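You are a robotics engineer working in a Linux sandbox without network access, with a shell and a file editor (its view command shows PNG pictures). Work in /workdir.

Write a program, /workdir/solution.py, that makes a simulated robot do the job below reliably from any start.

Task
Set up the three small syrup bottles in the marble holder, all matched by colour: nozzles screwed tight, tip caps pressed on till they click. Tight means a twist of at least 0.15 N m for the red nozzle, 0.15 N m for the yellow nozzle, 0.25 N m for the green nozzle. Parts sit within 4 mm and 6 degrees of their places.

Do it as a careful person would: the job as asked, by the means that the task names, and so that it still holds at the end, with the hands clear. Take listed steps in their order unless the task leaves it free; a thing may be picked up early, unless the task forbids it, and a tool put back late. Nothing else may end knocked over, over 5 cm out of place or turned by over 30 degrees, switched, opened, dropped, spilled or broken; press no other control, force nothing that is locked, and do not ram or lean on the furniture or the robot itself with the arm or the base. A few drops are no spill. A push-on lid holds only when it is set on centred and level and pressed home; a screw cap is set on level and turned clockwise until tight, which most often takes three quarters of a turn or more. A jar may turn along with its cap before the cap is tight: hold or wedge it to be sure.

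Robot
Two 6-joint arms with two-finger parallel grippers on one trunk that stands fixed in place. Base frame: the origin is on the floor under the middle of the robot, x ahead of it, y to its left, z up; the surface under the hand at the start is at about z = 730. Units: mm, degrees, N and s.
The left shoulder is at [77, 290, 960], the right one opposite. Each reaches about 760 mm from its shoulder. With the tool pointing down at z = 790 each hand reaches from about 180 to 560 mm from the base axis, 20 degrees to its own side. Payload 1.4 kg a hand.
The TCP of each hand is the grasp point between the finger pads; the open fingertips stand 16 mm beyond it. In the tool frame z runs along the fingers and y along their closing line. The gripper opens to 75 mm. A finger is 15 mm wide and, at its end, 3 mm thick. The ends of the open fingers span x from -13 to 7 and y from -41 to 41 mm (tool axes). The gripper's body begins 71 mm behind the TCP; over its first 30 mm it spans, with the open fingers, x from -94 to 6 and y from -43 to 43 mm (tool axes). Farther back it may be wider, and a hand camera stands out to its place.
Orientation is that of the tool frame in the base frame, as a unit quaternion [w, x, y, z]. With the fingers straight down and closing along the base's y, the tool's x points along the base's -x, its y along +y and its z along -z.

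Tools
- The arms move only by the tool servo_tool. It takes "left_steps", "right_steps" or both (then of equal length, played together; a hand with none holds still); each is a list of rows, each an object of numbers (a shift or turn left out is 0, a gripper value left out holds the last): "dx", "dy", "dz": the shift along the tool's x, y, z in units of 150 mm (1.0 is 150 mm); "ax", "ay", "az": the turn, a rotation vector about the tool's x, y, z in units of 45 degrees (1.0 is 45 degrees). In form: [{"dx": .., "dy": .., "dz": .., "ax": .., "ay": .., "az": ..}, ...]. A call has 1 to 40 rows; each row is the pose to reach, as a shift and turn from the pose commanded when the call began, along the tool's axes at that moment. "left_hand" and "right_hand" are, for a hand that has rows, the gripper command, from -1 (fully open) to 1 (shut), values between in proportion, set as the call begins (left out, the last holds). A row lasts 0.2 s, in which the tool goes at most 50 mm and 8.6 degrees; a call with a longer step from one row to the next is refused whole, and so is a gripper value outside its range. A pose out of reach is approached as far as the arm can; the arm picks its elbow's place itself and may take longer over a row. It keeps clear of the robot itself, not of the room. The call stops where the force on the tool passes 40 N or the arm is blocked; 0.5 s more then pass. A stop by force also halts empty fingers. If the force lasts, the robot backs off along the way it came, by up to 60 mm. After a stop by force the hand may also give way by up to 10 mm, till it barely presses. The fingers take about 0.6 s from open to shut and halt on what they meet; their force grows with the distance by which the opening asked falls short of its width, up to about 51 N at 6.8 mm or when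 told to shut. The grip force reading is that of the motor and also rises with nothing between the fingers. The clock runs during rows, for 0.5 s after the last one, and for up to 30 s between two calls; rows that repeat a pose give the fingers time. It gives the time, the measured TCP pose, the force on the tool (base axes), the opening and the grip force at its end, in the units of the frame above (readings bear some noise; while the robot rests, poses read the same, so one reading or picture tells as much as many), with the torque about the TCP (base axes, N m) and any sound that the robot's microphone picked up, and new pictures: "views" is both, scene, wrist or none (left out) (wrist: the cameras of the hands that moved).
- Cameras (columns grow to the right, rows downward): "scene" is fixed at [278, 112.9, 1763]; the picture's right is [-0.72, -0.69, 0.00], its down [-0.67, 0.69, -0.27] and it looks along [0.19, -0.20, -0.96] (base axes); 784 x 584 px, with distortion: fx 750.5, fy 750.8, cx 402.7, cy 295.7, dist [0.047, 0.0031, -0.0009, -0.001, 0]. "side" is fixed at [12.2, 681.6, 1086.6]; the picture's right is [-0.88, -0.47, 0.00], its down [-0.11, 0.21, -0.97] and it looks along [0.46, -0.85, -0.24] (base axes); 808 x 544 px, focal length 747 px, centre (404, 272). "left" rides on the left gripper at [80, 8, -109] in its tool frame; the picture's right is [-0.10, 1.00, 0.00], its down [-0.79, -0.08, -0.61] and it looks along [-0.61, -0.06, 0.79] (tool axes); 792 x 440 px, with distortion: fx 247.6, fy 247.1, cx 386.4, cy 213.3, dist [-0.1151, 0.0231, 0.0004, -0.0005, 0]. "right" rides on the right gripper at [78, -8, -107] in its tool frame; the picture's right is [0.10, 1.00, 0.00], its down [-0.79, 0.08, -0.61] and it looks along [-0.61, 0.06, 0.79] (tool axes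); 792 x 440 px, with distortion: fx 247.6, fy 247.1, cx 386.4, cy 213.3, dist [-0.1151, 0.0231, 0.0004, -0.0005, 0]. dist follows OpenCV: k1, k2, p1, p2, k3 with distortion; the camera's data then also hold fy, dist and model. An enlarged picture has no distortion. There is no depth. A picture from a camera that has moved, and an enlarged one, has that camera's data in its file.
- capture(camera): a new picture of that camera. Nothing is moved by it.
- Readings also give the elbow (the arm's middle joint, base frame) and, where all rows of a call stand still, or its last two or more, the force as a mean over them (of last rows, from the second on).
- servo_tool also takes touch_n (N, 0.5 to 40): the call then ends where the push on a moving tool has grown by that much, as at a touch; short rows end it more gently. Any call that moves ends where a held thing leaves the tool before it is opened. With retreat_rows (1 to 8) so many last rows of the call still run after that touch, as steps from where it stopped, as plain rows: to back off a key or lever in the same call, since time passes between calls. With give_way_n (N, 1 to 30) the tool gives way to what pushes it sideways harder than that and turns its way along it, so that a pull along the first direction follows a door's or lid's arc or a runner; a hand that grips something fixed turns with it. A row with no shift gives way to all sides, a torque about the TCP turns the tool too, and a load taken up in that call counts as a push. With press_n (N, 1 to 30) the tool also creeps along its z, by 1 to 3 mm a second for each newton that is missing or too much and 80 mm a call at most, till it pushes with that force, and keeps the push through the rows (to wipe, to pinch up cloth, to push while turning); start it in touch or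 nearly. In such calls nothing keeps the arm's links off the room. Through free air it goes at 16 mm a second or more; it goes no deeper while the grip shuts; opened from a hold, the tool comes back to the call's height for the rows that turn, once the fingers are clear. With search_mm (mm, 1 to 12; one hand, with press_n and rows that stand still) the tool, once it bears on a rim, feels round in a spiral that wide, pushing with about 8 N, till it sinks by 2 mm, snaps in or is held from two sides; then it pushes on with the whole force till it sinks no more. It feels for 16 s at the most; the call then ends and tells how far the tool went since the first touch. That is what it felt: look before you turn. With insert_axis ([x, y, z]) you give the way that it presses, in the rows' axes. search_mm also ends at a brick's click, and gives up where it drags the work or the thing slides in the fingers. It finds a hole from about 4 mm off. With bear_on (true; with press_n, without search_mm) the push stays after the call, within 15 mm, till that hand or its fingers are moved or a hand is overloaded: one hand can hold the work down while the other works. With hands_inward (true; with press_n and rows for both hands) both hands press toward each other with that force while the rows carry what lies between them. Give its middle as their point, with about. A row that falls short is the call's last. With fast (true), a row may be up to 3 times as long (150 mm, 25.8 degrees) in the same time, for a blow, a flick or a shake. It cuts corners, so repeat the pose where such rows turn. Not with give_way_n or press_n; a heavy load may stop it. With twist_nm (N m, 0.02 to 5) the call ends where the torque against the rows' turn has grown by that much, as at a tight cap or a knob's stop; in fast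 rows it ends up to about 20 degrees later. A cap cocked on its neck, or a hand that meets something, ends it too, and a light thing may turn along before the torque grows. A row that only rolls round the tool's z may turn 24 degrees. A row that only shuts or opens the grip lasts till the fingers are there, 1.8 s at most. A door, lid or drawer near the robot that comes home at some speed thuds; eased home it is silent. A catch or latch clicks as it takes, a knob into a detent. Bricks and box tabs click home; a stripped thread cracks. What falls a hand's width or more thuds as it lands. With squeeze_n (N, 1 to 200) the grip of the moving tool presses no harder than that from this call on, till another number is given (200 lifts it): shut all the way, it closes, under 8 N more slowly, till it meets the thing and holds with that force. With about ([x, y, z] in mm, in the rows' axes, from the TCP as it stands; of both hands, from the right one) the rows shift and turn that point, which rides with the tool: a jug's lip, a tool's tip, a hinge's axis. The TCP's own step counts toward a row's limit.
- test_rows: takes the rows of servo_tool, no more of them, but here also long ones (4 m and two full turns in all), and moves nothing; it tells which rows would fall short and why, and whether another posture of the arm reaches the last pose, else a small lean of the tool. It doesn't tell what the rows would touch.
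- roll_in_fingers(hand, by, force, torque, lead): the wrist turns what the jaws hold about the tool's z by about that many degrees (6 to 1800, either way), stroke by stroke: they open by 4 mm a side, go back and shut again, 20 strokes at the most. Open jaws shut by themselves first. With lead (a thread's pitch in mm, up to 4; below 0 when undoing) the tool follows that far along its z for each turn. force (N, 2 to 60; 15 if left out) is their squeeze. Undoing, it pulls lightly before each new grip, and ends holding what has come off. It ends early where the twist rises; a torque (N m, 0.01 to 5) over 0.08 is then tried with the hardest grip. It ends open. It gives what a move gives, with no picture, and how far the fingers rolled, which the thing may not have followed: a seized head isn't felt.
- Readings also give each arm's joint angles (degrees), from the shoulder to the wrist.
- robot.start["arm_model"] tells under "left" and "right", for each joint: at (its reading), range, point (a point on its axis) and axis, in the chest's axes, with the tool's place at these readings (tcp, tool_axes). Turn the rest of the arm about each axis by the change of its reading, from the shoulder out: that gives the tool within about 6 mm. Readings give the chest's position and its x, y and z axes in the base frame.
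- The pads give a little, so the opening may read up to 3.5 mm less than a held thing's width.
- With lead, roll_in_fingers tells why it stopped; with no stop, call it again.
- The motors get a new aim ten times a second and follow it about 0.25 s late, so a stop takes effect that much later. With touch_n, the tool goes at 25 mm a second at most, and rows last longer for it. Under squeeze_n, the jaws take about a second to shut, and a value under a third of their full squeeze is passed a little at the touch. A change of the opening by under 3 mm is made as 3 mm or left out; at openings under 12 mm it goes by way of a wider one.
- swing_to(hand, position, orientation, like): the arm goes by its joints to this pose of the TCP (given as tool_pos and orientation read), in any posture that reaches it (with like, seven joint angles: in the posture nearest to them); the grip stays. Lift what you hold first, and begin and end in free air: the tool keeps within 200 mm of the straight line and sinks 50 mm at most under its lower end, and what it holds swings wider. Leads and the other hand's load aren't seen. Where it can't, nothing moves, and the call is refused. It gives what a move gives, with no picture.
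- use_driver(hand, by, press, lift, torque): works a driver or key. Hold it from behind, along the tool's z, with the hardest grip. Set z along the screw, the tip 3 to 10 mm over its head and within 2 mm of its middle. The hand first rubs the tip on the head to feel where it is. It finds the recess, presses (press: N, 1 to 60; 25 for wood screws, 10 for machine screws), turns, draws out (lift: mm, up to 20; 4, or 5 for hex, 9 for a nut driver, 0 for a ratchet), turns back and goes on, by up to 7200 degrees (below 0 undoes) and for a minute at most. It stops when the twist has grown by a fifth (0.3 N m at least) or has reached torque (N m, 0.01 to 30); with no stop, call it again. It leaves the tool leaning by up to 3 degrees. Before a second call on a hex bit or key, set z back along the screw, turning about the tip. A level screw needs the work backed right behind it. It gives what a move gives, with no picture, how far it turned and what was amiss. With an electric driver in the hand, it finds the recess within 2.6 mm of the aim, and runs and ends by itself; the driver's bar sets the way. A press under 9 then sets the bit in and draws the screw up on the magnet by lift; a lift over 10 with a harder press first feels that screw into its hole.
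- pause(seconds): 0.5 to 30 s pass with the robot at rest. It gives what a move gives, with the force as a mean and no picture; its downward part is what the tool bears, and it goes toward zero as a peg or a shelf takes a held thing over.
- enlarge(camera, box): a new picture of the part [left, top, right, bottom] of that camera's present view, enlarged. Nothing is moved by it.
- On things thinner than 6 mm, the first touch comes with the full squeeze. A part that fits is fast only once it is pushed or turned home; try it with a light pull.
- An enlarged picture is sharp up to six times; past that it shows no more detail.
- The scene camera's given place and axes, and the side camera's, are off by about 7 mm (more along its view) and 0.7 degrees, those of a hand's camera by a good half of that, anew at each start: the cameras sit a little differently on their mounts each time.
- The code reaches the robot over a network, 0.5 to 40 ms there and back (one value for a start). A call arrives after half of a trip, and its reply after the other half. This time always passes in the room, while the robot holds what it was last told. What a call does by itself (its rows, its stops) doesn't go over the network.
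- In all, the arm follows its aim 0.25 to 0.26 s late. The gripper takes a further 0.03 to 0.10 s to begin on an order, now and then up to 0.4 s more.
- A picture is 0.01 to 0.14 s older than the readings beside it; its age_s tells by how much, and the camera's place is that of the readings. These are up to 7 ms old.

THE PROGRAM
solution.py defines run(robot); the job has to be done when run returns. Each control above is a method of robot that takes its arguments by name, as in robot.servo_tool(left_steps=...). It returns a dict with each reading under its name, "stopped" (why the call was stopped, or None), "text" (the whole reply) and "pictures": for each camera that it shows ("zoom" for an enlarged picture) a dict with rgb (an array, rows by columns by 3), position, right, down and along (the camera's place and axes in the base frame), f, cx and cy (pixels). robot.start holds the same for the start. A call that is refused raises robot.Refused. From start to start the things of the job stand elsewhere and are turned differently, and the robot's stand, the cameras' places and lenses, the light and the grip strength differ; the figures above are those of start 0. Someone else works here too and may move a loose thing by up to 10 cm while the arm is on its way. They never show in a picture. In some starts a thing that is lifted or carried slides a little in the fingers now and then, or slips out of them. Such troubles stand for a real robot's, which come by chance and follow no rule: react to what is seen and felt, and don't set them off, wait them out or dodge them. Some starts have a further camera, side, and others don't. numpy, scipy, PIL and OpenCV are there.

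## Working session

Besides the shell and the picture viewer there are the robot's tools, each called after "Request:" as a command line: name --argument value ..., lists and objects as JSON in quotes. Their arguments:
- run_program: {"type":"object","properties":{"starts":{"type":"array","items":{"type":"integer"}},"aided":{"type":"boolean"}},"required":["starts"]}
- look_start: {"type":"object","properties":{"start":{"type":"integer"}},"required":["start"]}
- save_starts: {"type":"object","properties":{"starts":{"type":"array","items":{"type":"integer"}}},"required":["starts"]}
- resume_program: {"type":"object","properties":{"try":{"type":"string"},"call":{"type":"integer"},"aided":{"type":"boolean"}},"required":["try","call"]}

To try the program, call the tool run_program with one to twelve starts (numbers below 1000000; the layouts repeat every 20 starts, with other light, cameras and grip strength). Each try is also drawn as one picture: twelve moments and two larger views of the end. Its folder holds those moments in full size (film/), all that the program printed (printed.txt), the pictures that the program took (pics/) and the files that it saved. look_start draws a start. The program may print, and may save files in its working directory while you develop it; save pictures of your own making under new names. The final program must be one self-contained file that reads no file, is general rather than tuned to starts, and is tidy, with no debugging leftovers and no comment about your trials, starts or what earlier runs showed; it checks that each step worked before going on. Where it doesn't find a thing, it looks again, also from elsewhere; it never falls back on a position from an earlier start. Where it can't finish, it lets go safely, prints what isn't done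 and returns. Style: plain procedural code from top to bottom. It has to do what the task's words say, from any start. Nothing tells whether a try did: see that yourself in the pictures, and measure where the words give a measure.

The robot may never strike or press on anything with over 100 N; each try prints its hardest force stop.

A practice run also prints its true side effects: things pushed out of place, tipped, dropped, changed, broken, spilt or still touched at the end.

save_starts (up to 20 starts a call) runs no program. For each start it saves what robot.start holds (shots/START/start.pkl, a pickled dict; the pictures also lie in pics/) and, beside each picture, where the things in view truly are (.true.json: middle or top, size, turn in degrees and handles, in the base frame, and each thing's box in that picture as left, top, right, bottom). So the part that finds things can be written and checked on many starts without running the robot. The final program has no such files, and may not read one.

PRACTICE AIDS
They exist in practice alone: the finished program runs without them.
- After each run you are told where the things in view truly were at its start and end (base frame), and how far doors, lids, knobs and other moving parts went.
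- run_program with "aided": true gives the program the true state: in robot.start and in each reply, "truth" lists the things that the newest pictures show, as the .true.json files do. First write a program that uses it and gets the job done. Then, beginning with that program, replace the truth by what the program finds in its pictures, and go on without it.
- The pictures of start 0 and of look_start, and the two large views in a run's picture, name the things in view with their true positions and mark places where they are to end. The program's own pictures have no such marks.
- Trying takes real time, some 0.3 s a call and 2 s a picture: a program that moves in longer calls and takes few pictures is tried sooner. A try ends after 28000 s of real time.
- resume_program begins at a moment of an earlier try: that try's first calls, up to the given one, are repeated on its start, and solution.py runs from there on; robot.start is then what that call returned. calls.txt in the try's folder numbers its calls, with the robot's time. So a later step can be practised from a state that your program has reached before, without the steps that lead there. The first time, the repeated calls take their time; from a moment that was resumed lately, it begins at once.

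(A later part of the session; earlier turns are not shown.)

```bash
cd /workdir; cat src/h_run.py; cat src/z_dev.py; cat dev/full.py; cat dev/build.sh
```

```text
# ---------------------------------------------------------------- the whole job

MOST_SETBACKS = 6


def begin(robot):
    world.robot, world.now, world.heard, world.still, world.things = robot, dict(robot.start), "", True, {}
    world.setbacks, world.bad_grips, world.last_grip, world.tight = 0, [], np.eye(4), set()
    world.aim = {hand: read_pose(hand) for hand in HANDS}
    world.calibration = {hand: np.zeros(len(CALIBRATION_SD)) for hand in HANDS}
    world.mount = {hand: inverse(read_pose(hand)) @ given_pose(robot.start["pictures"][hand]) for hand in HANDS}
    world.wood = {}
    world.lens = {hand: make_look(hand, robot.start["pictures"][hand]) for hand in HANDS}
    world.wood = {}


def survey():
    """Both hands look over the table; gives the pictures, and one of each hand's open fingers.

    After a setback they look from other angles, and from high enough to clear a finished bottle.
    """
    sights, finger_looks, random = [], [], np.random.default_rng(world.setbacks)
    for hand in HANDS:
        follow(hand, joint_line(hand, PARK))
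    for hand in HANDS:
        set_gap(hand, 0)
        for k, q in enumerate(SURVEY):
            if world.setbacks:
                q = q + DEG * (random.uniform(-1, 1, 6) * (6, 0, 0, 3, 6, 12) + (0, -1, -7, 8, 0, 0))
            follow(hand, joint_line(hand, q))
            sights.append(take_look(hand))
            if k == 2:
                set_gap(hand, 75)
                finger_looks.append(zoom_on(hand, apply(tool(hand), box((7, -25), (-50, 50), (16, -25)))))
                set_gap(hand, 0)
        follow(hand, joint_line(hand, PARK))
    return sights, finger_looks


def orient(sights, parts):
    """Turns these newly found parts, if need be, so that their labels or holes lie as the pictures show."""
    for part in parts:
        if part.kind == "holder" and label_evidence(sights, part) < 0:
            part.at = part.at @ spin(UP * np.pi)
        if part.kind == "cap" and is_lying(part.at) and hole_evidence(sights, part) < 0:
            part.at = part.at @ spin(EY * np.pi)


def find_everything():
    sights = []
    for _ in range(3):
        more, finger_looks = survey()
        sights = sights[-len(more):] + more
        make_sense_of(sights, finger_looks)
        if len(world.things) == len(PARTS):
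            break
        world.setbacks += 1
    orient(sights, world.things.values())
    chart_table(sights)


def look_again():
    """Looks over the table once more, and finds what has been moved or is missing."""
    sights = survey()[0]
    known = [thing for thing in resting_things() if thing.bearer is None]
    adjust(sights, known, (4, 2, 1.5), sights)
    for thing in known:
        if thing.fit < 0.6 and not seek(sights, thing) and thing.fit < 0.3 and len(stack_of(thing)) == 1:
            del world.things[thing.kind, thing.colour]
    for kind, colour in PARTS:
        if (kind, colour) not in world.things:
            thing = detect_holder(sights) if kind == "holder" else detect(sights, kind, colour)
            thing = thing or kind == "nozzle" and detect(sights, kind, colour, NECK_TOP - 3)
            if thing:
                world.things[kind, colour] = thing
                orient(sights, [thing])


def set_free(thing):
    """Puts a held part back where it was taken; of one that has slipped out, guesses the place."""
    hand = thing.hand
    if is_held(thing) and length((place_of(thing) - thing.origin)[:3, 3]) > 5:
        for spot in [thing.origin[:3, 3]] + [spot for _, spot in sorted(free_spots([]), key=lambda s: s[0])[:40:8]]:
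            with suppress(Trouble):
                if thing.hand and is_held(thing):
                    put_down(thing, spot)
    if thing.hand:
        let_go(thing)
        thing.at = pose(thing.origin[:3, :3], np.r_[thing.at[:2, 3], thing.origin[2, 3]])
        withdraw(hand)


def back_out():
    """Lets go of everything where that is safe, and takes both hands out of the way."""
    holding = {thing.hand: thing for thing in world.things.values() if thing.hand}
    for hand in sorted(HANDS, key=lambda hand: hand in holding):
        relax(hand)
        with suppress(Trouble):
            if hand in holding:
                set_free(holding[hand])
            elif tool(hand)[2, 3] < TABLE + 180:
                set_gap(hand, min(gap_of(hand) + 25, 75))
                withdraw(hand)
    for hand in sorted(HANDS, key=lambda hand: -tool(hand)[2, 3]):
        try:
            park(hand)
        except Trouble:
            follow(hand, line(tool(hand), shift(0, 0, max(TABLE + 220 - tool(hand)[2, 3], 0)) @ tool(hand)))
            follow(hand, joint_line(hand, PARK))


def parts_of(colour):
    missing = [key for key in PARTS if key not in world.things and key[1] in (None, colour)]
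    if missing:
        raise Trouble("not found: " + ", ".join(" ".join(filter(None, key[::-1])) for key in missing))
    return [world.things[kind, colour] for kind in ("nozzle", "bottle", "cap")]


def steps_left(colour):
    """What remains to be done for one colour: each step with the words for it."""
    nozzle, bottle, cap = (world.things.get((kind, colour)) for kind in ("nozzle", "bottle", "cap"))
    steps = [(bottle and bottle.bearer, set_nozzle_on, "nozzle is not on its bottle"),
             (colour in world.tight, tighten, "nozzle is not tight"),
             (cap and cap.bearer, press_cap_on, "tip cap is not clicked on"),
             (nozzle and nozzle.bearer, seat_bottle, "bottle is not in its well")]
    return [(step, f"the {colour} {words}") for done, step, words in steps if not done]


def run(robot):
    begin(robot)
    find_everything()
    setbacks = dict.fromkeys(COLOURS, 0)
    depth = {colour: well_of(colour)[0] if ("holder", None) in world.things else 0 for colour in COLOURS}
    for _ in range(60):
        open_colours = [colour for colour in COLOURS if steps_left(colour) and setbacks[colour] < MOST_SETBACKS]
        if not open_colours:
            break
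        colour = min(open_colours, key=lambda colour: (setbacks[colour] // 2, -depth[colour]))
        try:
            steps_left(colour)[0][0](*parts_of(colour))
        except (Trouble, robot.Refused) as trouble:
            print(f"Setback: {trouble}")
            setbacks[colour] += 1
            world.setbacks += 1
            world.bad_grips.append(world.last_grip)
            back_out()
            look_again()
    for hand in HANDS:
        with suppress(Trouble):
            park(hand)
    undone = [words for colour in COLOURS for _, words in steps_left(colour)]
    print("Not done: " + "; ".join(undone) if undone else "Done: all three bottles are set up in the holder.")


def note(*a):
    pass
import sys; sys.path.insert(0,'/workdir/dev')
from x import *
import core; wire(core)
from core import *
trace(core,['back_out','look_again','find_everything','pinch_higher'])
class Enough(Exception): pass
def run(robot):
    guard(4100)
    count=[0]
    def keep(name):
        f=getattr(core,name)
        def g(*a):
            count[0]+=1; checkpoint(world,'c%d'%count[0])
            if world.setbacks>=4 or world.now['t']>1750: raise Enough()
            return f(*a)
        setattr(core,name,g)
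    for n in ('set_nozzle_on','tighten','press_cap_on','seat_bottle','back_out'): keep(n)
    try: core.run(robot)
    except Enough: print('ABORTED')
    order('capture',camera='scene')
    print('END t%.0f'%world.now['t'],truth(world,*PARTS))
#!/bin/sh
cat /workdir/src/[a-z]_*.py > /workdir/dev/core.py
```

```bash
cd /workdir; cat src/b_vis.py
```

```text
# ---------------------------------------------------------------- shapes

# Convex pieces of the round parts as (radius, height) profiles; a cap's hole is at its low end.
PROFILES = {
    "nozzle": [[(19.7, 0), (19.7, 14.2), (18.6, 15.3)], [(8.3, 15.3), (7.0, 25.6)],
               [(3.3, 25.6), (2.2, 38.6)]],
    "cap": [[(7.0, -10), (7.0, 9.4), (6.4, 10)]],
    "bottle": [[(23.5, 0), (23.5, 96), (16.0, 107)], [(16.0, 107), (16.0, 120)]],
}
# The same parts roughly, as cylinders (radius, bottom, top).
CYLINDERS = {"nozzle": [(19.7, 0, 15.3), (8.0, 15.3, 25.6), (3.3, 25.6, 38.6)], "cap": [(7, -10, 10)],
             "bottle": [(23.5, 0, 102), (16, 102, 120)]}
LABEL, CAP_RIMS = [(23.65, 34.8), (23.65, 65.0)], [(6.85, -9.7), (6.86, 9.43)]
HOLDER_HALF, HOLDER_HEIGHT, HOLDER_RIM = (115.0, 38.0), 36.0, 34.0
NECK_TOP, NOZZLE_SEAT, NOZZLE_TIP, CAP_SEAT, WELL_FLOOR, PITCH = 120.0, 107.6, 38.6, 36.0, 8.0, 3.0
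WELL_RADIUS, WELLS = 24.3, {"red": -74.0, "yellow": 0.0, "green": 74.0}
# Straight stretches of a finger's outline, as (x, distance out from the pad, z), and their outer side.
FINGER_LINES = [((7.5, 2.9, 10.4), (7.5, 6.3, -8.6), (0, 1, 0)), ((7.5, 9.55, -19.6), (7.5, 15.85, -34.6), (0, 1, 0)),
                ((3.5, 0, 13.85), (-2.5, 0, 13.85), (0, 0, 1)), ((-6.7, 0, 11.1), (-15, 0, 1.9), (-1, 0, 1))]
# Convex pieces of a finger, as (x, thickness, z).
FINGER_PIECES = [[(7, 2.5, 15.5), (-5, 2.5, 15.5), (7, 7, -12), (-27, 7, -12)],
                 [(7, 7, -12), (-27, 7, -12), (7, 23, -48), (-60, 20, -38), (7, 25, -70),
                  (-60, 25, -70)],
                 [(-60, 20, -38), (-94, 23, -52), (-94, 23, -62), (-60, 25, -70)]]
ANGLES = np.arange(48) * np.pi / 24


def circle(radius, z, angles):
    """Points of a level circle, their tangents and their outward directions."""
    c, s = np.cos(angles), np.sin(angles)
    out = np.array([c, s, 0 * c]).T
    return radius * out + z * UP, np.array([-s, c, 0 * c]).T, out


def segment(a, b, outward, spacing):
    a, b = np.array(a, float), np.array(b, float)
    n = int(length(b - a) / spacing)
    return (a + (b - a) * (np.arange(n)[:, None] + 0.5) / max(n, 1),
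            np.tile((b - a) / length(b - a), (n, 1)), np.tile(outward, (n, 1)))


def joined(parts):
    return [np.vstack(column) for column in zip(*parts)]


def revolved(profile):
    return np.vstack([circle(r, z, ANGLES[::2])[0] for r, z in profile])


def box(xs, ys, zs):
    return np.array(list(product(xs, ys, zs)), float)


SOLIDS = {kind: [revolved(profile) for profile in PROFILES[kind]] for kind in PROFILES}
SYRUP = revolved([(23.5, 0), (23.5, 65.0)])
SOLIDS["holder"] = [box(*[(-half, half) for half in HOLDER_HALF], (0, HOLDER_HEIGHT))]


@cache
def finger_solids(gap):
    pieces = [np.array([(x, s * (gap / 2 + k * w), z) for x, w, z in piece for k in (0, 1)])
              for s in (-1, 1) for piece in FINGER_PIECES]
    return pieces + [box((-94, 7), (-45, 45), (-57, -90))]


def flat(points):
    """Points in a camera's frame, projected onto its plane at unit distance."""
    return points[..., :2] / np.maximum(points[..., 2:], 1.0)


def within(corners, xy, margin=0.0):
    hull = cv2.convexHull(np.float32(corners))[:, 0].astype(float)
    edge = np.roll(hull, -1, 0) - hull
    normal = np.c_[edge[:, 1], -edge[:, 0]] / (np.hypot(*edge.T)[:, None] + 1e-12)
    return (xy @ normal.T - (hull * normal).sum(1)).max(-1) < margin


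def is_hidden(pieces, xy, margin):
    hidden = np.zeros(len(xy), bool)
    for piece in pieces if len(xy) else ():
        corners = flat(piece)
        if (corners.min(0) - margin < xy.max(0)).all() and (corners.max(0) + margin > xy.min(0)).all():
            hidden |= within(corners, xy, margin)
    return hidden


def silhouette(profile, eye, band=False):
    """The outline of a round piece seen from eye; of a band, that of its outer face."""
    distance, heading = np.hypot(eye[0], eye[1]), np.arctan2(eye[1], eye[0])
    corners = np.array([(0, profile[0][1])] + profile + [(0, profile[-1][1])], float)
    run = np.diff(corners, axis=0)
    normal = np.c_[run[:, 1], -run[:, 0]] / np.hypot(*run.T)[:, None]
    facing = (normal[:, :1] * (distance * np.cos(ANGLES) - corners[:-1, :1])
              + normal[:, 1:] * (eye[2] - corners[:-1, 1:]) > 0)
    parts = []
    for k in range(1, len(corners) - 1):
        keep = facing[1] if band else facing[k - 1] != facing[k]
        keep = keep & (np.arange(len(ANGLES)) % max(1, int(10 / corners[k, 0])) == 0)
        points, tangents, out = circle(*corners[k], ANGLES[keep] + heading)
        mean = normal[k - 1] + normal[k]
        parts.append((points, tangents, UP * mean[1] + out * mean[0] * (not band)))
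    for k in range(1, len(corners) - 2):
        cosine = (corners[k, 0] - normal[k, 1] * (eye[2] - corners[k, 1]) / normal[k, 0]) / distance
        for sign in (-1, 1) if abs(cosine) < 1 else ():
            out = turn(UP * (heading + sign * np.arccos(cosine))) @ EX
            ends = [r * out + z * UP for r, z in corners[k:k + 2]]
            parts.append(segment(*ends, normal[k, 0] * out + normal[k, 1] * UP, 2.0))
    return joined(parts)


def rims_between_fingers(cap, eye):
    """What a hand's camera sees of a cap in its fingers: the rim of the end that faces it, and the other's near arc."""
    points, tangents, out = joined([circle(*rim, np.arange(96) * np.pi / 48) for rim in CAP_RIMS])
    keep = (abs(points @ cap.at[1, :3]) < 5.2) & ((points[:, 2] * (eye[2] - points[:, 2]) > 0) | (out @ eye > 0))
    return points[keep], tangents[keep], out[keep]


def contour(thing, seen_as):
    """Points, tangents and outward directions of the edges that a thing shows to a camera."""
    eye = inverse(seen_as)[:3, 3]
    if thing.kind == "fingers":
        half = EY * thing.look.gap / 2
        return joined([segment((a + half) * m, (b + half) * m, out * m, 1.0) for a, b, out in FINGER_LINES
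                       for m in np.array([[1, 1, 1], [1, -1, 1]])])
    if thing.kind == "holder":
        x, y = HOLDER_HALF
        parts = [segment((8 - x, s * y, HOLDER_RIM), (x - 8, s * y, HOLDER_RIM), s * EY, 8) for s in (-1, 1)]
        parts += [segment((s * x, 8 - y, HOLDER_RIM), (s * x, y - 8, HOLDER_RIM), s * EX, 6) for s in (-1, 1)]
        points, tangents, out = circle(WELL_RADIUS, HOLDER_RIM, ANGLES[::2])
        return joined(parts + [(points + EX * at, tangents, -out) for at in WELLS.values()])
    if thing.kind == "bottle":
        return silhouette(LABEL, eye, band=True)
    if thing.kind == "cap" and thing.hand:
        return rims_between_fingers(thing, eye)
    parts = []
    for k, profile in enumerate(PROFILES[thing.kind]):
        part = silhouette(profile, eye)
        others = [apply(seen_as, solid) for j, solid in enumerate(SOLIDS[thing.kind]) if j != k]
        keep = ~is_hidden(others, flat(apply(seen_as, part[0])), 0.8 / length(eye))
        parts.append([column[keep] for column in part])
    return joined(parts)


# ---------------------------------------------------------------- pictures

HUES = {"red": (1, 0), "green": (-1, 0), "yellow": (0, -1)}
EDGE_INSET = 0.2
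# How far a part may be from where it is thought to be, along and about the axes of its pose's frame.
STANDING_SD = np.array([40, 40, 0.3, 0.002, 0.002, 1e-4])
LYING_SD = np.array([40, 40, 0.3, 0.002, 0.002, 1.0])
HELD_SD = np.array([3.0, 0.6, 3.0, 0.005, 0.1, 0.005])
MOUNTED_SD = np.array([40, 40, 1.0, 0.002, 0.002, 1e-4])
FIXED_SD = np.full(6, 1e-4)
HAND_SD = np.r_[np.full(3, 0.7), np.full(3, 0.12 * DEG)]


def given_pose(picture):
    u, _, v = np.linalg.svd(np.array([picture["right"], picture["down"], picture["along"]]).T)
    return pose(u @ v, picture["position"])


def make_look(hand, picture):
    """A picture of a hand's camera, in colours relative to the table's wood, and where it was taken."""
    look = Record(hand=hand, gap=gap_of(hand), slack=np.zeros(6), q=joints(hand),
                  f=np.array([picture["f"], picture.get("fy", picture["f"])]),
                  centre=np.array([picture["cx"], picture["cy"]]) - 0.5,
                  distortion=picture.get("dist", np.zeros(5)),
                  rgb=cv2.GaussianBlur(picture["rgb"].astype(np.float32), (0, 0), 0.7))
    place_camera(look)
    if hand not in world.wood:
        pixels, inside = locate(look, box(np.arange(330, 600, 6), np.arange(-220, 220, 6), [TABLE]))
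        world.wood[hand] = np.median(sample(look.rgb, pixels[inside]), 0)
    look.rgb /= world.wood[hand]
    return look


def place_camera(look):
    look.tool = nudged(true_tool(look.hand, look.q), look.slack)
    look.eye = look.tool @ true_mount(look.hand)
    look.view = inverse(look.eye)
    return look.eye


def to_pixels(look, xy):
    k1, k2, p1, p2, k3 = look.distortion
    x, y = xy[..., 0], xy[..., 1]
    r2 = x * x + y * y
    gain = 1 + r2 * (k1 + r2 * (k2 + r2 * k3))
    return look.centre + look.f * np.stack([x * gain + 2 * p1 * x * y + p2 * (r2 + 2 * x * x),
                                            y * gain + p1 * (r2 + 2 * y * y) + 2 * p2 * x * y], -1)


def in_frame(look, pixels):
    return ((pixels > 0) & (pixels < np.array(look.rgb.shape[1::-1]) - 1)).all(-1)


def locate(look, points):
    """The pixels of points in the base frame, and which of them lie in the picture."""
    seen = apply(look.view, points)
    pixels = to_pixels(look, flat(seen))
    return pixels, in_frame(look, pixels) & (seen[..., 2] > 20)


def rays_through(look, pixels):
    xy = (pixels - look.centre) / look.f
    for _ in range(10):
        xy = xy + (pixels - to_pixels(look, xy)) / look.f
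    return np.c_[xy, np.ones(len(xy))]


def ground_points(eye, rays, height):
    """Where a camera's rays come down to a height above the table."""
    rays = rays @ eye[:3, :3].T
    return eye[:2, 3] + rays[:, :2] * (TABLE + height - eye[2, 3]) / np.minimum(rays[:, 2:], -1e-3)


def sample(image, pixels):
    grid = np.clip(pixels, -1e4, 1e4).astype(np.float32)
    if grid.size == 0:
        return np.zeros(grid.shape[:-1] + image.shape[2:], np.float32)
    if grid.ndim == 2:
        return sample(image, grid[None])[0]
    return cv2.remap(image, grid, None, cv2.INTER_LINEAR, borderMode=cv2.BORDER_REPLICATE)


def chroma(rgb):
    """How much redder and how much bluer than the table's wood, whatever the brightness."""
    logs = np.log(rgb + 0.07)
    return np.stack([logs[..., 0] - logs[..., 1], logs[..., 2] - logs[..., 1]], -1)


def is_coloured(rgb, colour):
    red, blue = np.moveaxis(chroma(rgb), -1, 0)
    if colour == "red":
        return (red > 0.25) & (blue > -0.3)
    if colour == "green":
        return (red < -0.36) & (blue < -0.35 * red)
    return (blue < -0.24) & (abs(red) < 0.12 - 0.3 * blue)


def is_wood(rgb):
    red, blue = np.moveaxis(chroma(rgb), -1, 0)
    return (abs(red) < 0.13) & (abs(blue + 0.6 * red) < 0.13) & (rgb[..., 1] > 0.4)


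def likeness(rgb, thing):
    """A measure that falls where a line across a thing's edge leaves the thing."""
    if thing.kind == "fingers":
        return -0.5 * np.log(rgb[..., :2].mean(-1) + 0.07)
    if thing.kind == "holder":
        return np.log(rgb[..., 2] + 0.07)
    strength = np.tanh(chroma(rgb) @ HUES[thing.colour] / 1.2)
    return strength - (thing.kind == "bottle") * 0.3 * np.log(rgb.mean(-1) + 0.07) * (strength > 0.15)


def is_lying(at):
    return abs(at[2, 2]) < 0.95


def new_thing(kind, colour, at, hand=None, sd=None):
    """A part; its pose is in the base frame, or relative to the hand or to the part that bears it."""
    if sd is None:
        sd = LYING_SD if kind == "holder" or is_lying(at) else STANDING_SD if at[2, 3] < TABLE + 50 else MOUNTED_SD
    return Record(kind=kind, colour=colour, at=at, hand=hand, bearer=None, sd=sd, fit=0.0, shown=0)


def name_of(thing):
    return thing.kind if thing.colour is None else f"{thing.colour} {thing.kind}"


def root_of(thing):
    return thing if thing.bearer is None else root_of(thing.bearer)


def stack_of(thing):
    """A part and all the parts that are fixed to it."""
    return [thing] + [other for other in world.things.values() if other.bearer is thing]


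def place_of(thing, looks=()):
    """A thing's pose in the base frame."""
    if thing.bearer is not None:
        return place_of(thing.bearer, looks) @ thing.at
    if thing.hand is None:
        return thing.at
    own = [look.tool for look in looks if look.hand == thing.hand]
    return (own[0] if own else tool(thing.hand)) @ thing.at


def distance_to(thing, points):
    """How far points in the base frame lie outside a thing."""
    local = apply(inverse(place_of(thing)), points)
    if thing.kind == "holder":
        excess = [abs(local - UP * HOLDER_HEIGHT / 2) - (*HOLDER_HALF, HOLDER_HEIGHT / 2)]
    else:
        radius = np.hypot(local[..., 0], local[..., 1])
        excess = [np.stack([radius - r, abs(local[..., 2] - (low + high) / 2) - (high - low) / 2], -1)
                  for r, low, high in CYLINDERS[thing.kind]]
    return np.min([np.linalg.norm(np.maximum(e, 0), axis=-1) + np.minimum(e.max(-1), 0) for e in excess], 0)


def blockers(look, thing, looks=()):
    """The corners, in a camera's frame, of the pieces that may hide a thing from it."""
    if thing.kind == "fingers" or thing.kind == "cap" and thing.hand:
        return []
    T = place_of(thing, looks)
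    bodies = [(look.tool, finger_solids(round(look.gap)))]
    mate = other_hand(look.hand)
    if length((tool(mate) - T)[:3, 3]) < 150:
        bodies.append((tool(mate), finger_solids(round(gap_of(mate)))))
    for other in world.things.values():
        at = place_of(other, looks)
        nearer = length((at - look.eye)[:3, 3]) < length((T - look.eye)[:3, 3])
        if other.bearer is not None and name_of(other.bearer) == name_of(thing):
            at, nearer = T @ other.at, other.kind == "cap"
        if name_of(other) != name_of(thing) and (nearer or thing.kind == "holder"):
            bodies.append((at, SOLIDS[other.kind]))
    pieces = [apply(look.view @ at, solid) for at, solids in bodies for solid in solids]
    return [piece for piece in pieces if piece[:, 2].min() > 5]


def find_edges(look, thing, seen_as, reach, pieces):
    """Looks for a thing's edges up to reach (mm) to either side of where they are expected."""
    points, tangents, outward = contour(thing, seen_as)
    R, f = seen_as[:3, :3], look.f[0]
    seen = apply(seen_as, points)
    xy = flat(seen)
    along = flat(seen + 0.01 * tangents @ R.T) - xy
    normal = np.c_[along[:, 1], -along[:, 0]] / (np.hypot(*along.T)[:, None] + 1e-15)
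    normal *= np.sign(((flat(seen + 0.01 * outward @ R.T) - xy) * normal).sum(1))[:, None]
    scale = f / max(length(seen_as[:3, 3]), 60)
    span = max(reach * scale, 2.5)
    step = max(0.6, span / 14)
    width = max(2, round(max(2.0, 0.45 * scale) / step))
    half = int(span / step) + width + 1
    offsets = np.arange(-half, half + 1) * step / f
    pixels = to_pixels(look, xy[:, None] + offsets[:, None] * normal[:, None])
    shown = (seen[:, 2] > 25) & (np.hypot(*xy.T) < 1.9) & in_frame(look, pixels).all(1)
< truncated lines 339-360 >
...ecomes the share of its edges in view that lie where they should.
    """
    starts = [thing.at for thing in things]
    priors = [CALIBRATION_SD] * len(hands) + [HAND_SD] * len(loose) + [thing.sd for thing in things]
    sd, cuts = np.concatenate(priors), np.cumsum([len(prior) for prior in priors])[:-1]
    x = np.concatenate([world.calibration[hand] for hand in hands] + [look.slack for look in loose]
                       + [np.zeros(6)] * len(things))

    def poses(values):
        parts = np.split(values.copy(), cuts)
        world.calibration.update(zip(hands, parts))
        for look, slack in zip(loose, parts[len(hands):]):
            look.slack = slack
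            place_camera(look)
        for thing, start, step in zip(things, starts, parts[-len(things):]):
            thing.at = nudged(start, step)
        return np.array([look.eye for look in looks] + [place_of(thing, looks) for thing in things])

    back = np.linalg.inv(poses(x))
    moves = np.array([(poses(x + step) @ back - np.eye(4)) / step.sum() for step in np.diag(sd * 1e-5)])
    slopes = moves[:, :, (0, 1, 2, 2, 0, 1), (3, 3, 3, 1, 2, 0)].transpose(1, 2, 0)
    for reach in reaches:
        bodies, pairs = poses(x), []
        for (i, look), (j, thing) in product(enumerate(looks), enumerate(things, len(looks))):
            if thing.kind != "fingers" or thing.look is look:
                pairs.append((i, j, find_edges(look, thing, look.view @ bodies[j], reach,
                                               blockers(look, thing, looks))))
        for _ in range(3):
            bodies = poses(x)
            weight, pull = np.diag(sd ** -2), -x / sd ** 2
            for i, j, edges in pairs:
                points, look = apply(bodies[j], edges.points), looks[i]
                seen = apply(look.view, points)
                edges.miss = ((flat(seen) * edges.normal).sum(1) - edges.level) * look.f[0]
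                slope = np.c_[edges.normal, -(edges.normal * flat(seen)).sum(1)] / seen[:, 2:]
                slope = look.f[0] * slope @ look.view[:3, :3]
                jacobian, chain = np.c_[slope, np.cross(points, slope)], slopes[j] - slopes[i]
                spread = max(0.35, reach * edges.scale / 6)
                trust = 0.3 * min(1, edges.scale) / (spread ** 2 + edges.miss ** 2)
                weight += chain.T @ (jacobian.T * trust @ jacobian) @ chain
                pull -= chain.T @ (jacobian.T @ (trust * edges.miss))
            x = x + np.linalg.solve(weight, pull)
    poses(x)
    for j, thing in enumerate(things, len(looks)):
        own = [edges for _, k, edges in pairs if k == j]
        hits = sum((abs(edges.miss) < 0.55 + 0.25 * edges.scale).sum() for edges in own)
        thing.shown = sum(edges.shown for edges in own)
        thing.fit = hits / max(thing.shown, 20)


# ---------------------------------------------------------------- finding the parts

# The height of a part's patch of colour, and the least and the greatest area of it.
PATCHES = {"bottle": (42, 250, 9000), "nozzle": (9, 600, 3200), "cap": (7, 70, 750)}
CELL = 5.0
CHART_X, CHART_Y = np.arange(120, 900, CELL), np.arange(-650, 650, CELL)
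CHART_SPOTS = box(CHART_X, CHART_Y, [TABLE]).reshape(len(CHART_X), -1, 3)


def colour_patches(look, colour, wood_share=0.15):
    """The rays round each patch of a colour that has at least this share of wood about it."""
    mask = cv2.morphologyEx(np.uint8(is_coloured(look.rgb, colour)), cv2.MORPH_CLOSE, np.ones((3, 3)))
    patches = []
    for outline in cv2.findContours(mask, cv2.RETR_EXTERNAL, cv2.CHAIN_APPROX_NONE)[0]:
        out = outline[:, 0] - outline[:, 0].mean(0)
        around = outline[:, 0] + out * (0.2 + 3 / (np.hypot(*out.T)[:, None] + 1e-6))
        if len(outline) >= 10 and is_wood(sample(look.rgb, around)).mean() >= wood_share:
            patches.append(rays_through(look, cv2.convexHull(outline)[:, 0]))
    return patches


def likely_places(look, patches, kind, base=0.0):
    """The middles of the patches that have about the size of a part and lie on the bench."""
    height, least, most = PATCHES[kind]
    moments = [cv2.moments(np.float32(ground_points(look.eye, rays, base + height))) for rays in patches]
    places = [np.array([m["m10"], m["m01"]]) / m["m00"] for m in moments if least < m["m00"] < most]
    return [p for p in places if 130 < p[0] < 830 and abs(p[1]) < 580]


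def agree_roughly(looks):
    """Finds calibrations under which the patches of colour fall together on the table."""
    spots = []
    for (i, look), (c, colour) in product(enumerate(looks), enumerate(COLOURS)):
        patches = colour_patches(look, colour, 0.55)
        for k, kind in enumerate(("cap", "nozzle")):
            for x, y in likely_places(look, patches, kind):
                spots.append((i, 2 * c + k, *apply(look.view, (x, y, TABLE + 8))))
    spots = np.array(spots).reshape(-1, 5)
    origin, sort = spots[:, 0], spots[:, 1]

    def gaps(hands, x):
        """The offsets between like spots of different looks; x is in standard deviations."""
        world.calibration.update(zip(hands, x.reshape(len(hands), -1) * CALIBRATION_SD))
        own = [i for i, look in enumerate(looks) if look.hand in hands]
        points = np.vstack([ground_points(place_camera(looks[i]), spots[origin == i, 2:], 8) for i in own])
        a, b = origin[np.isin(origin, own)], sort[np.isin(origin, own)]
        first, second = np.nonzero((a[:, None] < a) & (b[:, None] == b))
        return points[first] - points[second]

    def closeness(offsets, spread):
        return np.exp(-(offsets ** 2).sum(1) / (2 * spread ** 2))

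    def refine(hands, x, spreads):
        for spread in spreads:
            offsets = gaps(hands, x)
            slope = np.stack([(gaps(hands, x + step) - offsets).ravel() * 1e3 for step in np.eye(len(x)) * 1e-3])
            for _ in range(4):
                trust = slope * np.repeat(closeness(offsets, spread), 2) / spread ** 2
                step = np.linalg.solve(trust @ slope.T + np.eye(len(x)), -trust @ offsets.ravel() - x)
                x, offsets = x + step, offsets + (step @ slope).reshape(-1, 2)
        return closeness(gaps(hands, x), 6).sum() - 0.2 * x @ x, x

    trials = np.zeros((9 ** 3, len(CALIBRATION_SD)))
    trials[:, 3:6] = box(*[np.linspace(-2.6, 2.6, 9)] * 3)
    found = []
    for hand in HANDS:
        best = sorted(trials, key=lambda x: 0.3 * x @ x - closeness(gaps([hand], x), 18).sum())[:5]
        found.append(max((refine([hand], x, (20, 12, 7)) for x in best), key=lambda result: result[0])[1])
    refine(HANDS, np.concatenate(found), (30, 18, 10, 6, 4))


def cover(look, thing):
    """How much of a thing's outline is filled with its colour, less the colour around it."""
    seen_as = look.view @ place_of(thing, [look])
    body = apply(seen_as, SYRUP if thing.kind == "bottle" else SOLIDS[thing.kind][0])
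    if body[:, 2].min() < 25:
        return None
    corners, rim = flat(body), 3 / length(seen_as[:3, 3])
    xy = np.stack(np.meshgrid(*np.linspace(corners.min(0) - 3 * rim, corners.max(0) + 3 * rim, 20).T), -1)
    xy = xy.reshape(-1, 2)
    pixels = to_pixels(look, xy)
    shown = in_frame(look, pixels) & (np.hypot(*xy.T) < 1.9) & ~is_hidden(blockers(look, thing, [look]), xy, 0.02)
    inside, around = within(corners, xy), ~within(corners, xy, rim)
    if (shown & inside).sum() < 0.6 * inside.sum() or not (shown & around).any():
        return None
    coloured = is_coloured(sample(look.rgb, pixels), thing.colour)
    return coloured[shown & inside].mean() - 2 * coloured[shown & around].mean()


def mean_cover(looks, thing):
    covers = [c for c in (cover(look, thing) for look in looks) if c is not None]
    return sum(max(c, 0) for c in covers) / (len(covers) + 0.3)


def resting_poses(kind, x, y, base):
    if kind != "cap":
        return [shift(x, y, TABLE + base)]
    return [shift(x, y, TABLE + 10)] + [shift(x, y, TABLE + 7) @ spin(UP * heading) @ spin(EY * np.pi / 2)
                                        for heading in ANGLES[:24:4]]


def detect(looks, kind, colour, base=0.0):
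    """The part of this kind and colour, standing this high, that best explains the pictures, or None."""
    places = []
    for look in looks:
        patches = colour_patches(look, colour, 0 if base else 0.15)
        below = likely_places(look, patches, "bottle") if base > NOZZLE_SEAT - 5 else []
        for p in likely_places(look, patches, kind, base) + below:
            if all(length(p - known) > 5 for known in places):
                places.append(p)
    guesses = [[new_thing(kind, colour, at) for at in resting_poses(kind, *p, base)] for p in places]
    best, best_score = None, 0.25
    for options in sorted(guesses, key=lambda options: -mean_cover(looks, options[0]))[:3]:
        for thing in options[:1] + sorted(options[1:], key=lambda option: -mean_cover(looks, option))[:2]:
            adjust(looks, [thing], (4, 2, 1.5) if kind == "cap" else (8, 4, 2, 1.5))
            score = thing.fit * np.sqrt(mean_cover(looks, thing))
            if score > best_score:
                best, best_score = thing, score
        if best_score > 0.6:
            break
    return best


def detect_holder(looks):
    """The holder is the best match of a pale bar with three darker wells, seen from above."""
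    cell = 4.0
    grid = np.stack(np.meshgrid(np.arange(200, 850, cell), np.arange(-400, 450, cell),
                                [TABLE + HOLDER_RIM], indexing="ij"), -1)[:, :, 0]
    total, count = np.zeros(grid.shape[:2]), np.full(grid.shape[:2], 0.01)
    for look in looks:
        pixels, inside = locate(look, grid)
        pale = np.log(sample(look.rgb, pixels)[..., 2] + 0.07)
        total, count = total + np.clip(pale, -0.1, 0.6) * inside, count + inside
    paleness, best = np.float32(total / count), (0, None)
    offsets = np.stack(np.meshgrid(*[np.arange(-34, 35) * cell] * 2, indexing="ij"), -1)
    for heading in np.arange(0, 180, 4) * DEG:
        local = offsets @ turn(UP * heading)[:2, :2]
        beyond = (abs(local) - HOLDER_HALF).max(-1)
        wells = np.min([np.hypot(local[..., 0] - x, local[..., 1]) for x in WELLS.values()], 0) < WELL_RADIUS
        top, around = (beyond < 0) & ~wells, (beyond > 2) & (beyond < 16)
        pattern = top / top.sum() - 0.5 * wells / wells.sum() - 0.5 * around / around.sum()
        match = cv2.filter2D(paleness, -1, np.float32(pattern))
        x, y, _ = grid[np.unravel_index(match.argmax(), match.shape)]
        if match.max() > best[0]:
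            best = match.max(), pose(turn(UP * heading), (x, y, TABLE))
    if best[1] is None:
        return None
    holder = new_thing("holder", None, best[1])
    adjust(looks, [holder], (8, 4, 2, 2))
    return holder if holder.fit > 0.25 else None


def label_evidence(looks, holder):
    """Above zero where the holder's colour labels are on the side that its pose puts them."""
    evidence = 0.0
    for look, sign, (colour, x) in product(looks, (1, -1), WELLS.items()):
        eye = apply(inverse(holder.at), look.eye[:3, 3])
        spots = box(sign * (x + np.arange(-22, 23, 4)), [-sign * HOLDER_HALF[1]], (11, 15, 19, 23))
        slant = -sign * (eye[1] - spots[0, 1]) / length(eye - spots.mean(0))
        points = apply(holder.at, spots)
        pixels, shown = locate(look, points)
        shown &= ~is_hidden(blockers(look, holder, looks), flat(apply(look.view, points)), 0.02)
        if slant > 0.12 and shown.any():
            coloured = is_coloured(sample(look.rgb, pixels[shown]), colour)
            evidence += sign * slant * shown.mean() * (coloured.mean() - 0.2)
    return evidence


def hole_evidence(looks, cap):
    """Above zero where a cap's hole is at the end that its pose puts it."""
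    evidence, T = 0.0, place_of(cap, looks)
    for look, sign in product(looks, (1, -1)):
        eye = apply(inverse(T), look.eye[:3, 3])
        slant = (-sign * eye[2] - 10) / length(eye)
        points = apply(T, np.vstack([circle(r, -10 * sign, ANGLES[::4])[0] for r in (1.8, 5.5)]))
        pixels, shown = locate(look, points)
        shown &= ~is_hidden(blockers(look, cap, looks), flat(apply(look.view, points)), 0.0)
        hole_size = 8 * slant * look.f[0] / length(eye)
        if slant > 0.15 and hole_size > 2 and shown[:12].sum() > 5 and shown[12:].sum() > 3:
            light = np.log(sample(look.rgb, pixels).max(1) + 0.05)
            darker = np.median(light[12:][shown[12:]]) - np.median(light[:12][shown[:12]])
            evidence += sign * min(hole_size / 8, 2) ** 2 * np.clip(darker / 0.12 - 1, -1, 1)
    return evidence


def make_sense_of(sights, finger_looks):
    """Calibrates both arms from the pictures, and finds all the parts in them."""
    world.things = {}
    agree_roughly(sights)
    fingers = [new_thing("fingers", None, np.eye(4), look.hand, FIXED_SD) for look in finger_looks]
    for thing, look in zip(fingers, finger_looks):
        thing.look = look
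    for wanted, reaches in ((PARTS[:4], (8, 5, 3, 2, 1.5)), (PARTS, (3, 1.5)), (PARTS, (1.5,))):
        for kind, colour in wanted:
            if (kind, colour) not in world.things or world.things[kind, colour].fit < 0.6:
                thing = detect_holder(sights) if kind == "holder" else detect(sights, kind, colour)
                if thing:
                    world.things[kind, colour] = thing
        adjust(sights + finger_looks, list(world.things.values()) + fingers, reaches,
               sights + finger_looks, HANDS)


def chart_table(sights):
    """Guesses the height of all that is no part of the job from where the bare table can't be seen."""
    layers = np.array([CHART_SPOTS + UP * height for height in (0, 45, 85)])
    clear, wooden = np.zeros(layers.shape[:3], bool), np.zeros(layers.shape[1:3], bool)
    for look, (k, layer) in product(sights, enumerate(layers)):
        mat = (chroma(look.rgb)[..., 0] < -0.18) & (look.rgb[..., 1] > 0.6)
        pixels, inside = locate(look, layer)
        clear[k] |= inside & (sample(cv2.erode(np.float32(is_wood(look.rgb) | mat), np.ones((3, 3))), pixels) > 0.9)
        wooden |= inside & is_wood(sample(look.rgb, pixels)) & (k == 0)
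    parts = np.any([distance_to(thing, CHART_SPOTS) < 22 for thing in world.things.values()], 0)
    bare = (cv2.medianBlur(np.uint8(clear[0]), 5) > 0) | parts
    taken = ~bare & ((np.cumsum(bare, 0) > 0) | (CHART_X[:, None] > 340))
    inset = CELL * cv2.distanceTransform(np.uint8(taken), cv2.DIST_L2, 3)
    amid_table = bare & ~parts & (np.cumsum(bare, 0) > 8) & np.roll(clear[1] & clear[2], -8, 0)
    posts = cv2.dilate(np.uint8(~clear[1] & ~clear[2] & amid_table), np.ones((7, 7))) > 0
    near = CHART_X[:, None] < 540
    world.chart = np.minimum(np.maximum(3 * inset + 30 * taken, 110 * (posts & near)), np.where(near, 110, 330))
    world.wide_chart = cv2.dilate(np.float32(world.chart), np.ones((11, 11)))
    world.bare = bare & ~posts & (parts | (cv2.medianBlur(np.uint8(wooden), 5) > 0))
```

```bash
cd /workdir; cat src/a_kin.py src/c_move.py
```

```text
"""Set up the syrup set: nozzles screwed on, tip caps clicked on, bottles in their wells.

The hands lie several degrees from where they are read, so both arms are first calibrated
from their own pictures of the parts. Each bottle is then stood on a free spot, gets its
nozzle and its tip cap there, and goes into the well that bears its colour.
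Units are mm and radians; a pose is a 4x4 matrix in the base frame.
"""
from contextlib import contextmanager, suppress
from functools import cache
from itertools import product, takewhile
from types import SimpleNamespace as Record

import cv2
import numpy as np

DEG = np.pi / 180
TABLE = 730.0
EX, EY, UP = np.eye(3)
HANDS = ("left", "right")
SIDE = {"left": -1, "right": 1}
COLOURS = ("red", "yellow", "green")
PARTS = [("holder", None)] + list(product(("nozzle", "bottle", "cap"), COLOURS))

world = Record()


class Trouble(Exception):
    """A step that did not work out; the text says what is wrong."""


# ---------------------------------------------------------------- poses

def turn(vector):
    return cv2.Rodrigues(np.asarray(vector, float))[0]


def turn_vector(R):
    v = np.array([R[2, 1] - R[1, 2], R[0, 2] - R[2, 0], R[1, 0] - R[0, 1]]) / 2
    sine, cosine = np.linalg.norm(v), (np.trace(R) - 1) / 2
    if cosine < -0.99:
        return cv2.Rodrigues(np.ascontiguousarray(R))[0].ravel()
    return v * np.arctan2(sine, cosine) / max(sine, 1e-12)


def pose(R=np.eye(3), p=(0, 0, 0)):
    T = np.eye(4)
    T[:3, :3], T[:3, 3] = R, p
    return T


def spin(vector):
    return pose(turn(vector))


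def shift(x, y, z):
    return pose(p=(x, y, z))


def inverse(T):
    return pose(T[:3, :3].T, -T[:3, :3].T @ T[:3, 3])


def apply(T, points):
    return np.asarray(points) @ T[:3, :3].T + T[:3, 3]


def nudged(T, step):
    """T shifted by step[:3] and turned about its own origin by step[3:]."""
    return pose(turn(step[3:]) @ T[:3, :3], T[:3, 3] + step[:3])


def step_between(A, B):
    return np.r_[B[:3, 3] - A[:3, 3], turn_vector(B[:3, :3] @ A[:3, :3].T)]


def turn_onto(a, b):
    """The least turn that takes the direction a to b."""
    axis = np.cross(a, b)
    return turn(axis * np.arctan2(length(axis), a @ b) / max(length(axis), 1e-12))


def length(v):
    return float(np.linalg.norm(v))


# ---------------------------------------------------------------- arms

UPPER_ARM, FOREARM, FOREARM_RISE, WRIST, WRIST_MOTOR = 264.0, 245.0, 60.0, 74.0, 70.0
WRIST_TO_TCP = np.array([44.0, 0.0, 166.3])
CAMERA_BALL, GRIPPER_BALL = np.array([89.0, 0.0, -118.0]), np.array([-50.0, 0.0, -90.0])
TRUNK_EDGE = np.array([154.0, 0.0, 842.0])
LIMITS = DEG * np.array([[-100, 100], [-60, 118], [24, 165], [-88, 88], [15, 165], [-118, 118]])
SAG = 0.006 * DEG
# An arm's calibration: joint offsets, shift and lean of its foot, shift and turn of its camera.
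CALIBRATION_SD = np.r_[DEG * np.array([0.6, 0.6, 0.6, 3.5, 2.5, 3.5]), 12, 8, 5,
                       DEG * np.array([0.3, 1.0, 0.2]), 5, 3, 6, DEG * np.full(3, 0.4)]


def other_hand(hand):
    return HANDS[hand == "left"]


def foot(hand):
    return np.array([60.0, -300.0 * SIDE[hand], 960.1])


def links(hand, q):
    """The TCP's pose at joint angles q, and the ends of the forearm and of the wrist's motor."""
    s, fore = SIDE[hand], q[1] + q[2]
    out = np.array([np.cos(q[0]), s * np.sin(q[0]), 0])
    angles = np.array([q[1], fore - np.pi / 2, fore, fore + q[3], fore + q[3] - np.pi / 2])[:, None]
    sizes = np.array([UPPER_ARM, FOREARM_RISE, FOREARM, WRIST, WRIST_MOTOR])[:, None]
    chain = foot(hand) + 20 * out + np.cumsum(sizes * (out * np.sin(angles) + UP * np.cos(angles)), 0)
    R = (turn(UP * s * q[0]) @ turn(EY * (fore + q[3]))
         @ turn(EX * s * (q[4] - np.pi / 2)) @ turn(UP * s * q[5]))
    return pose(R, chain[3] + R @ WRIST_TO_TCP), chain[1:]


def solve_arm(hand, T):
    """Joint angles that give the pose T; the elbow is left straight where it is too far."""
    s = SIDE[hand]
    w = T[:3, 3] - T[:3, :3] @ WRIST_TO_TCP - foot(hand)
    heading = np.arctan2(w[1], w[0])
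    M = turn(-UP * heading) @ T[:3, :3]
    pitch = np.arctan2(M[0, 2], M[2, 2]) % (2 * np.pi)
    u, v = np.hypot(w[0], w[1]) - 20 - WRIST * np.sin(pitch), w[2] - WRIST * np.cos(pitch)
    lower = np.hypot(FOREARM, FOREARM_RISE)
    cosine = (u * u + v * v - UPPER_ARM ** 2 - lower ** 2) / (2 * UPPER_ARM * lower)
    bend = np.arccos(min(max(cosine, -1), 1))
    shoulder = np.arctan2(u, v) - np.arctan2(lower * np.sin(bend), UPPER_ARM + lower * np.cos(bend))
    elbow = bend + np.arctan2(FOREARM_RISE, FOREARM)
    return np.array([s * heading, shoulder, elbow, pitch - shoulder - elbow,
                     np.pi / 2 - s * np.arcsin(min(max(M[1, 2], -1), 1)),
                     s * np.arctan2(M[1, 0], M[1, 1])])


def joint_errors(hand, q, calibration):
    """What the joints truly stand beyond their readings: offsets, and the hand's sag."""
    pitch, roll, yaw = q[1] + q[2] + q[3], q[4] - np.pi / 2, 56.0
    sag = [0, 0, 0, np.sin(pitch) * (WRIST + yaw * np.cos(roll)), np.cos(pitch) * yaw * np.sin(roll), 0]
    return calibration[:6] + SAG * np.array(sag)


def foot_error(hand, calibration):
    return nudged(shift(*foot(hand)), calibration[6:12]) @ shift(*-foot(hand))


def true_tool(hand, q, calibration=None):
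    c = world.calibration[hand] if calibration is None else calibration
    return foot_error(hand, c) @ links(hand, q + joint_errors(hand, q, c))[0]


def true_mount(hand, calibration=None):
    c = world.calibration[hand] if calibration is None else calibration
    return nudged(world.mount[hand], c[12:])


def joints_for(hand, T):
    """The joint readings at which the tool truly stands at T."""
    c = world.calibration[hand]
    q = solve_arm(hand, inverse(foot_error(hand, c)) @ T)
    return q - joint_errors(hand, q - c[:6], c)


def within_limits(hand, q, margin):
    offsets = world.calibration[hand][:6]
    return np.clip(q, LIMITS[:, 0] + margin - np.minimum(offsets, 0), LIMITS[:, 1] - margin - np.maximum(offsets, 0))


def leeway(hand, q):
    """How far an arm is from its joints' limits, in degrees; 2 mm from the hand to the trunk count as one."""
    both = np.array([q, q + world.calibration[hand][:6]])
    T, chain = links(hand, q)
    (x, _, z), body = apply(T, [CAMERA_BALL, GRIPPER_BALL])
    from_edge = np.hypot(*np.maximum([body, *chain[1:]] - TRUNK_EDGE, 0).T[::2]) - (94, 56, 48, 48)
    return min((both - LIMITS[:, 0]).min() / DEG, (LIMITS[:, 1] - both).min() / DEG,
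               max(x - 178, z - 876) / 2, (x - 132) / 2, from_edge.min() / 2)


# ---------------------------------------------------------------- talking to the robot

ROW_KEYS = ("dx", "dy", "dz", "ax", "ay", "az")


def order(control, **arguments):
    reply = getattr(world.robot, control)(**arguments)
    world.now.update(reply)
    world.heard += str(reply.get("heard", ""))
    world.still = world.still and control != "servo_tool"
    return reply


def read_pose(hand):
    w, *v = world.now[hand + "_orientation"]
    R = turn(2 * np.arctan2(length(v), w) * np.array(v) / max(length(v), 1e-9))
    return pose(R, world.now[hand + "_tool_pos"])


def joints(hand):
    return solve_arm(hand, read_pose(hand))


def tool(hand):
    """Where a hand's TCP truly is."""
    return true_tool(hand, joints(hand))


def gap_of(hand):
    return world.now[hand + "_finger_gap"]


def line(A, B, stride=35.0, swing=7 * DEG, about=(0, 0, 0)):
    """Poses from A to B between which the tool's point about goes straight."""
    pivot = shift(*about)
    step = step_between(A @ pivot, B @ pivot)
    reach = length(step[:3]) + length(step[3:]) * length(about)
    n = int(np.ceil(max(reach / stride, length(step[3:]) / swing, 1)))
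    return [nudged(A @ pivot, step * k / n) @ inverse(pivot) for k in range(1, n + 1)]


def joint_line(hand, q):
    start = joints(hand)
    n = int(np.ceil(max(abs(q - start).max() / (4 * DEG), abs(q - start).sum() / (8 * DEG), 1)))
    return [true_tool(hand, start + (q - start) * k / n) for k in range(1, n + 1)]


def eased(start, path):
    """A path averaged over a second, the period at which a stretched arm sways, call by call."""
    padded = np.array([start] * 4 + path[:36] + path[:36][-1:] * 4)
    steps = [padded[k:k + 5].mean(0) for k in range(len(padded) - 4)]
    return steps + eased(steps[-1], path[36:]) if path[36:] else steps


def is_stretched(hand, T):
    return joints_for(hand, T)[2] < 80 * DEG


def rows_for(start, aims):
    steps = [step_between(np.eye(4), inverse(start) @ aim) for aim in aims]
    return [dict(zip(ROW_KEYS, map(float, np.r_[step[:3] / 150, step[3:] / (45 * DEG)]))) for step in steps]


def first_rows(start, aims):
    """As many of these poses as go into one call."""
    return list(takewhile(lambda aim: length(step_between(start, aim)[3:]) < 160 * DEG, aims[:40]))


def is_in_reach(hand, path):
    """Asks the robot whether an arm can pass through these joint angles."""
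    start, aims = read_pose(hand), [links(hand, q)[0] for q in path[::-(len(path) // 40 + 1)][::-1]]
    with suppress(world.robot.Refused):
        return "short" not in order("test_rows", **{hand + "_steps": rows_for(start, first_rows(start, aims))})["text"]
    return True


def send(hand, aims, **options):
    """Commands these poses, as the motors read them, and tells why the hand was stopped, if it was."""
    ahead = []
    for aim in aims:
        ahead += line(ahead[-1] if ahead else world.aim[hand], aim, 48, 8.4 * DEG)
    while ahead:
        start = world.aim[hand]
        batch = first_rows(start, ahead)
        stopped = order("servo_tool", **{hand + "_steps": rows_for(start, batch)}, **options)["stopped"]
        world.aim[hand], ahead = read_pose(hand) if stopped else batch[-1], ahead[len(batch):]
        if stopped:
            return stopped
    return None


def bear(hand, poses, **options):
    """Takes a hand through true poses, keeping up whatever push it already exerts."""
    lead = step_between(read_pose(hand), world.aim[hand])
    return send(hand, [nudged(links(hand, joints_for(hand, T))[0], lead) for T in poses], **options)


def follow(hand, poses, **options):
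    """Takes a hand that presses on nothing through true poses."""
    world.aim[hand] = read_pose(hand)
    return bear(hand, poses, **options)


def lag_of(hand):
    """How far a hand has stayed above its command since it last moved freely."""
    return (read_pose(hand) - world.aim[hand])[2, 3]


def relax(hand):
    """Takes back the push of a hand, which would otherwise dart ahead when it lets go."""
    send(hand, [read_pose(hand)])


def move(hand, T, stride=20):
    """Takes a hand straight to a pose."""
    way = line(tool(hand), T, stride)
    if is_stretched(hand, T):
        way = [true_tool(hand, q) for q in eased(joints(hand), [joints_for(hand, step) for step in way])]
    if follow(hand, way):
        raise Trouble(f"the {hand} hand was stopped: {world.now['stopped']}")


def come_to_rest(hand):
    """Waits till a stretched arm has stopped swaying."""
    for _ in range(4):
        before = tool(hand)
        if is_stretched(hand, before) and not world.still:
            order("pause", seconds=0.5)
            world.still = length((tool(hand) - before)[:3, 3]) < 0.4


def settle(hand, T, tolerance=1.0, tries=4):
    """Moves to T, corrects what the soft joints leave over, and gives the distance that remains."""
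    for attempt in range(tries + 1):
        error = step_between(tool(hand), T)
        if attempt == tries or length(error[:3]) < tolerance and length(error[3:]) < 0.8 * DEG:
            return length(error[:3])
        move(hand, T)


def set_gap(hand, gap, squeeze=200):
    order("servo_tool", squeeze_n=squeeze, **{hand + "_steps": [{}], hand + "_hand": 1 - 2 * gap / 75})
    return gap_of(hand)


def take_look(hand):
    come_to_rest(hand)
    return make_look(hand, order("capture", camera=hand)["pictures"][hand])


def zoom_on(hand, points):
    """An enlarged look of a hand's camera that takes in these points, or None if it can't."""
    come_to_rest(hand)
    lens = world.lens[hand]
    seen = apply(inverse(tool(hand) @ true_mount(hand)), points)
    seen = seen[(seen[:, 2] > 20) & (np.hypot(*flat(seen).T) < 1.8)]
    if len(seen) == 0:
        return None
    pixels, size = to_pixels(lens, flat(seen)), np.array(lens.rgb.shape[1::-1])
    half = size / 2 * np.clip(((np.ptp(pixels, axis=0) + 16) / size).max(), 1 / 6, 0.8)
    middle = np.clip((pixels.min(0) + pixels.max(0)) / 2, half, size - half)
    corners = [int(v) for v in np.r_[middle - half + 0.5, middle + half]]
    return make_look(hand, order("enlarge", camera=hand, box=corners)["pictures"]["zoom"])
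```

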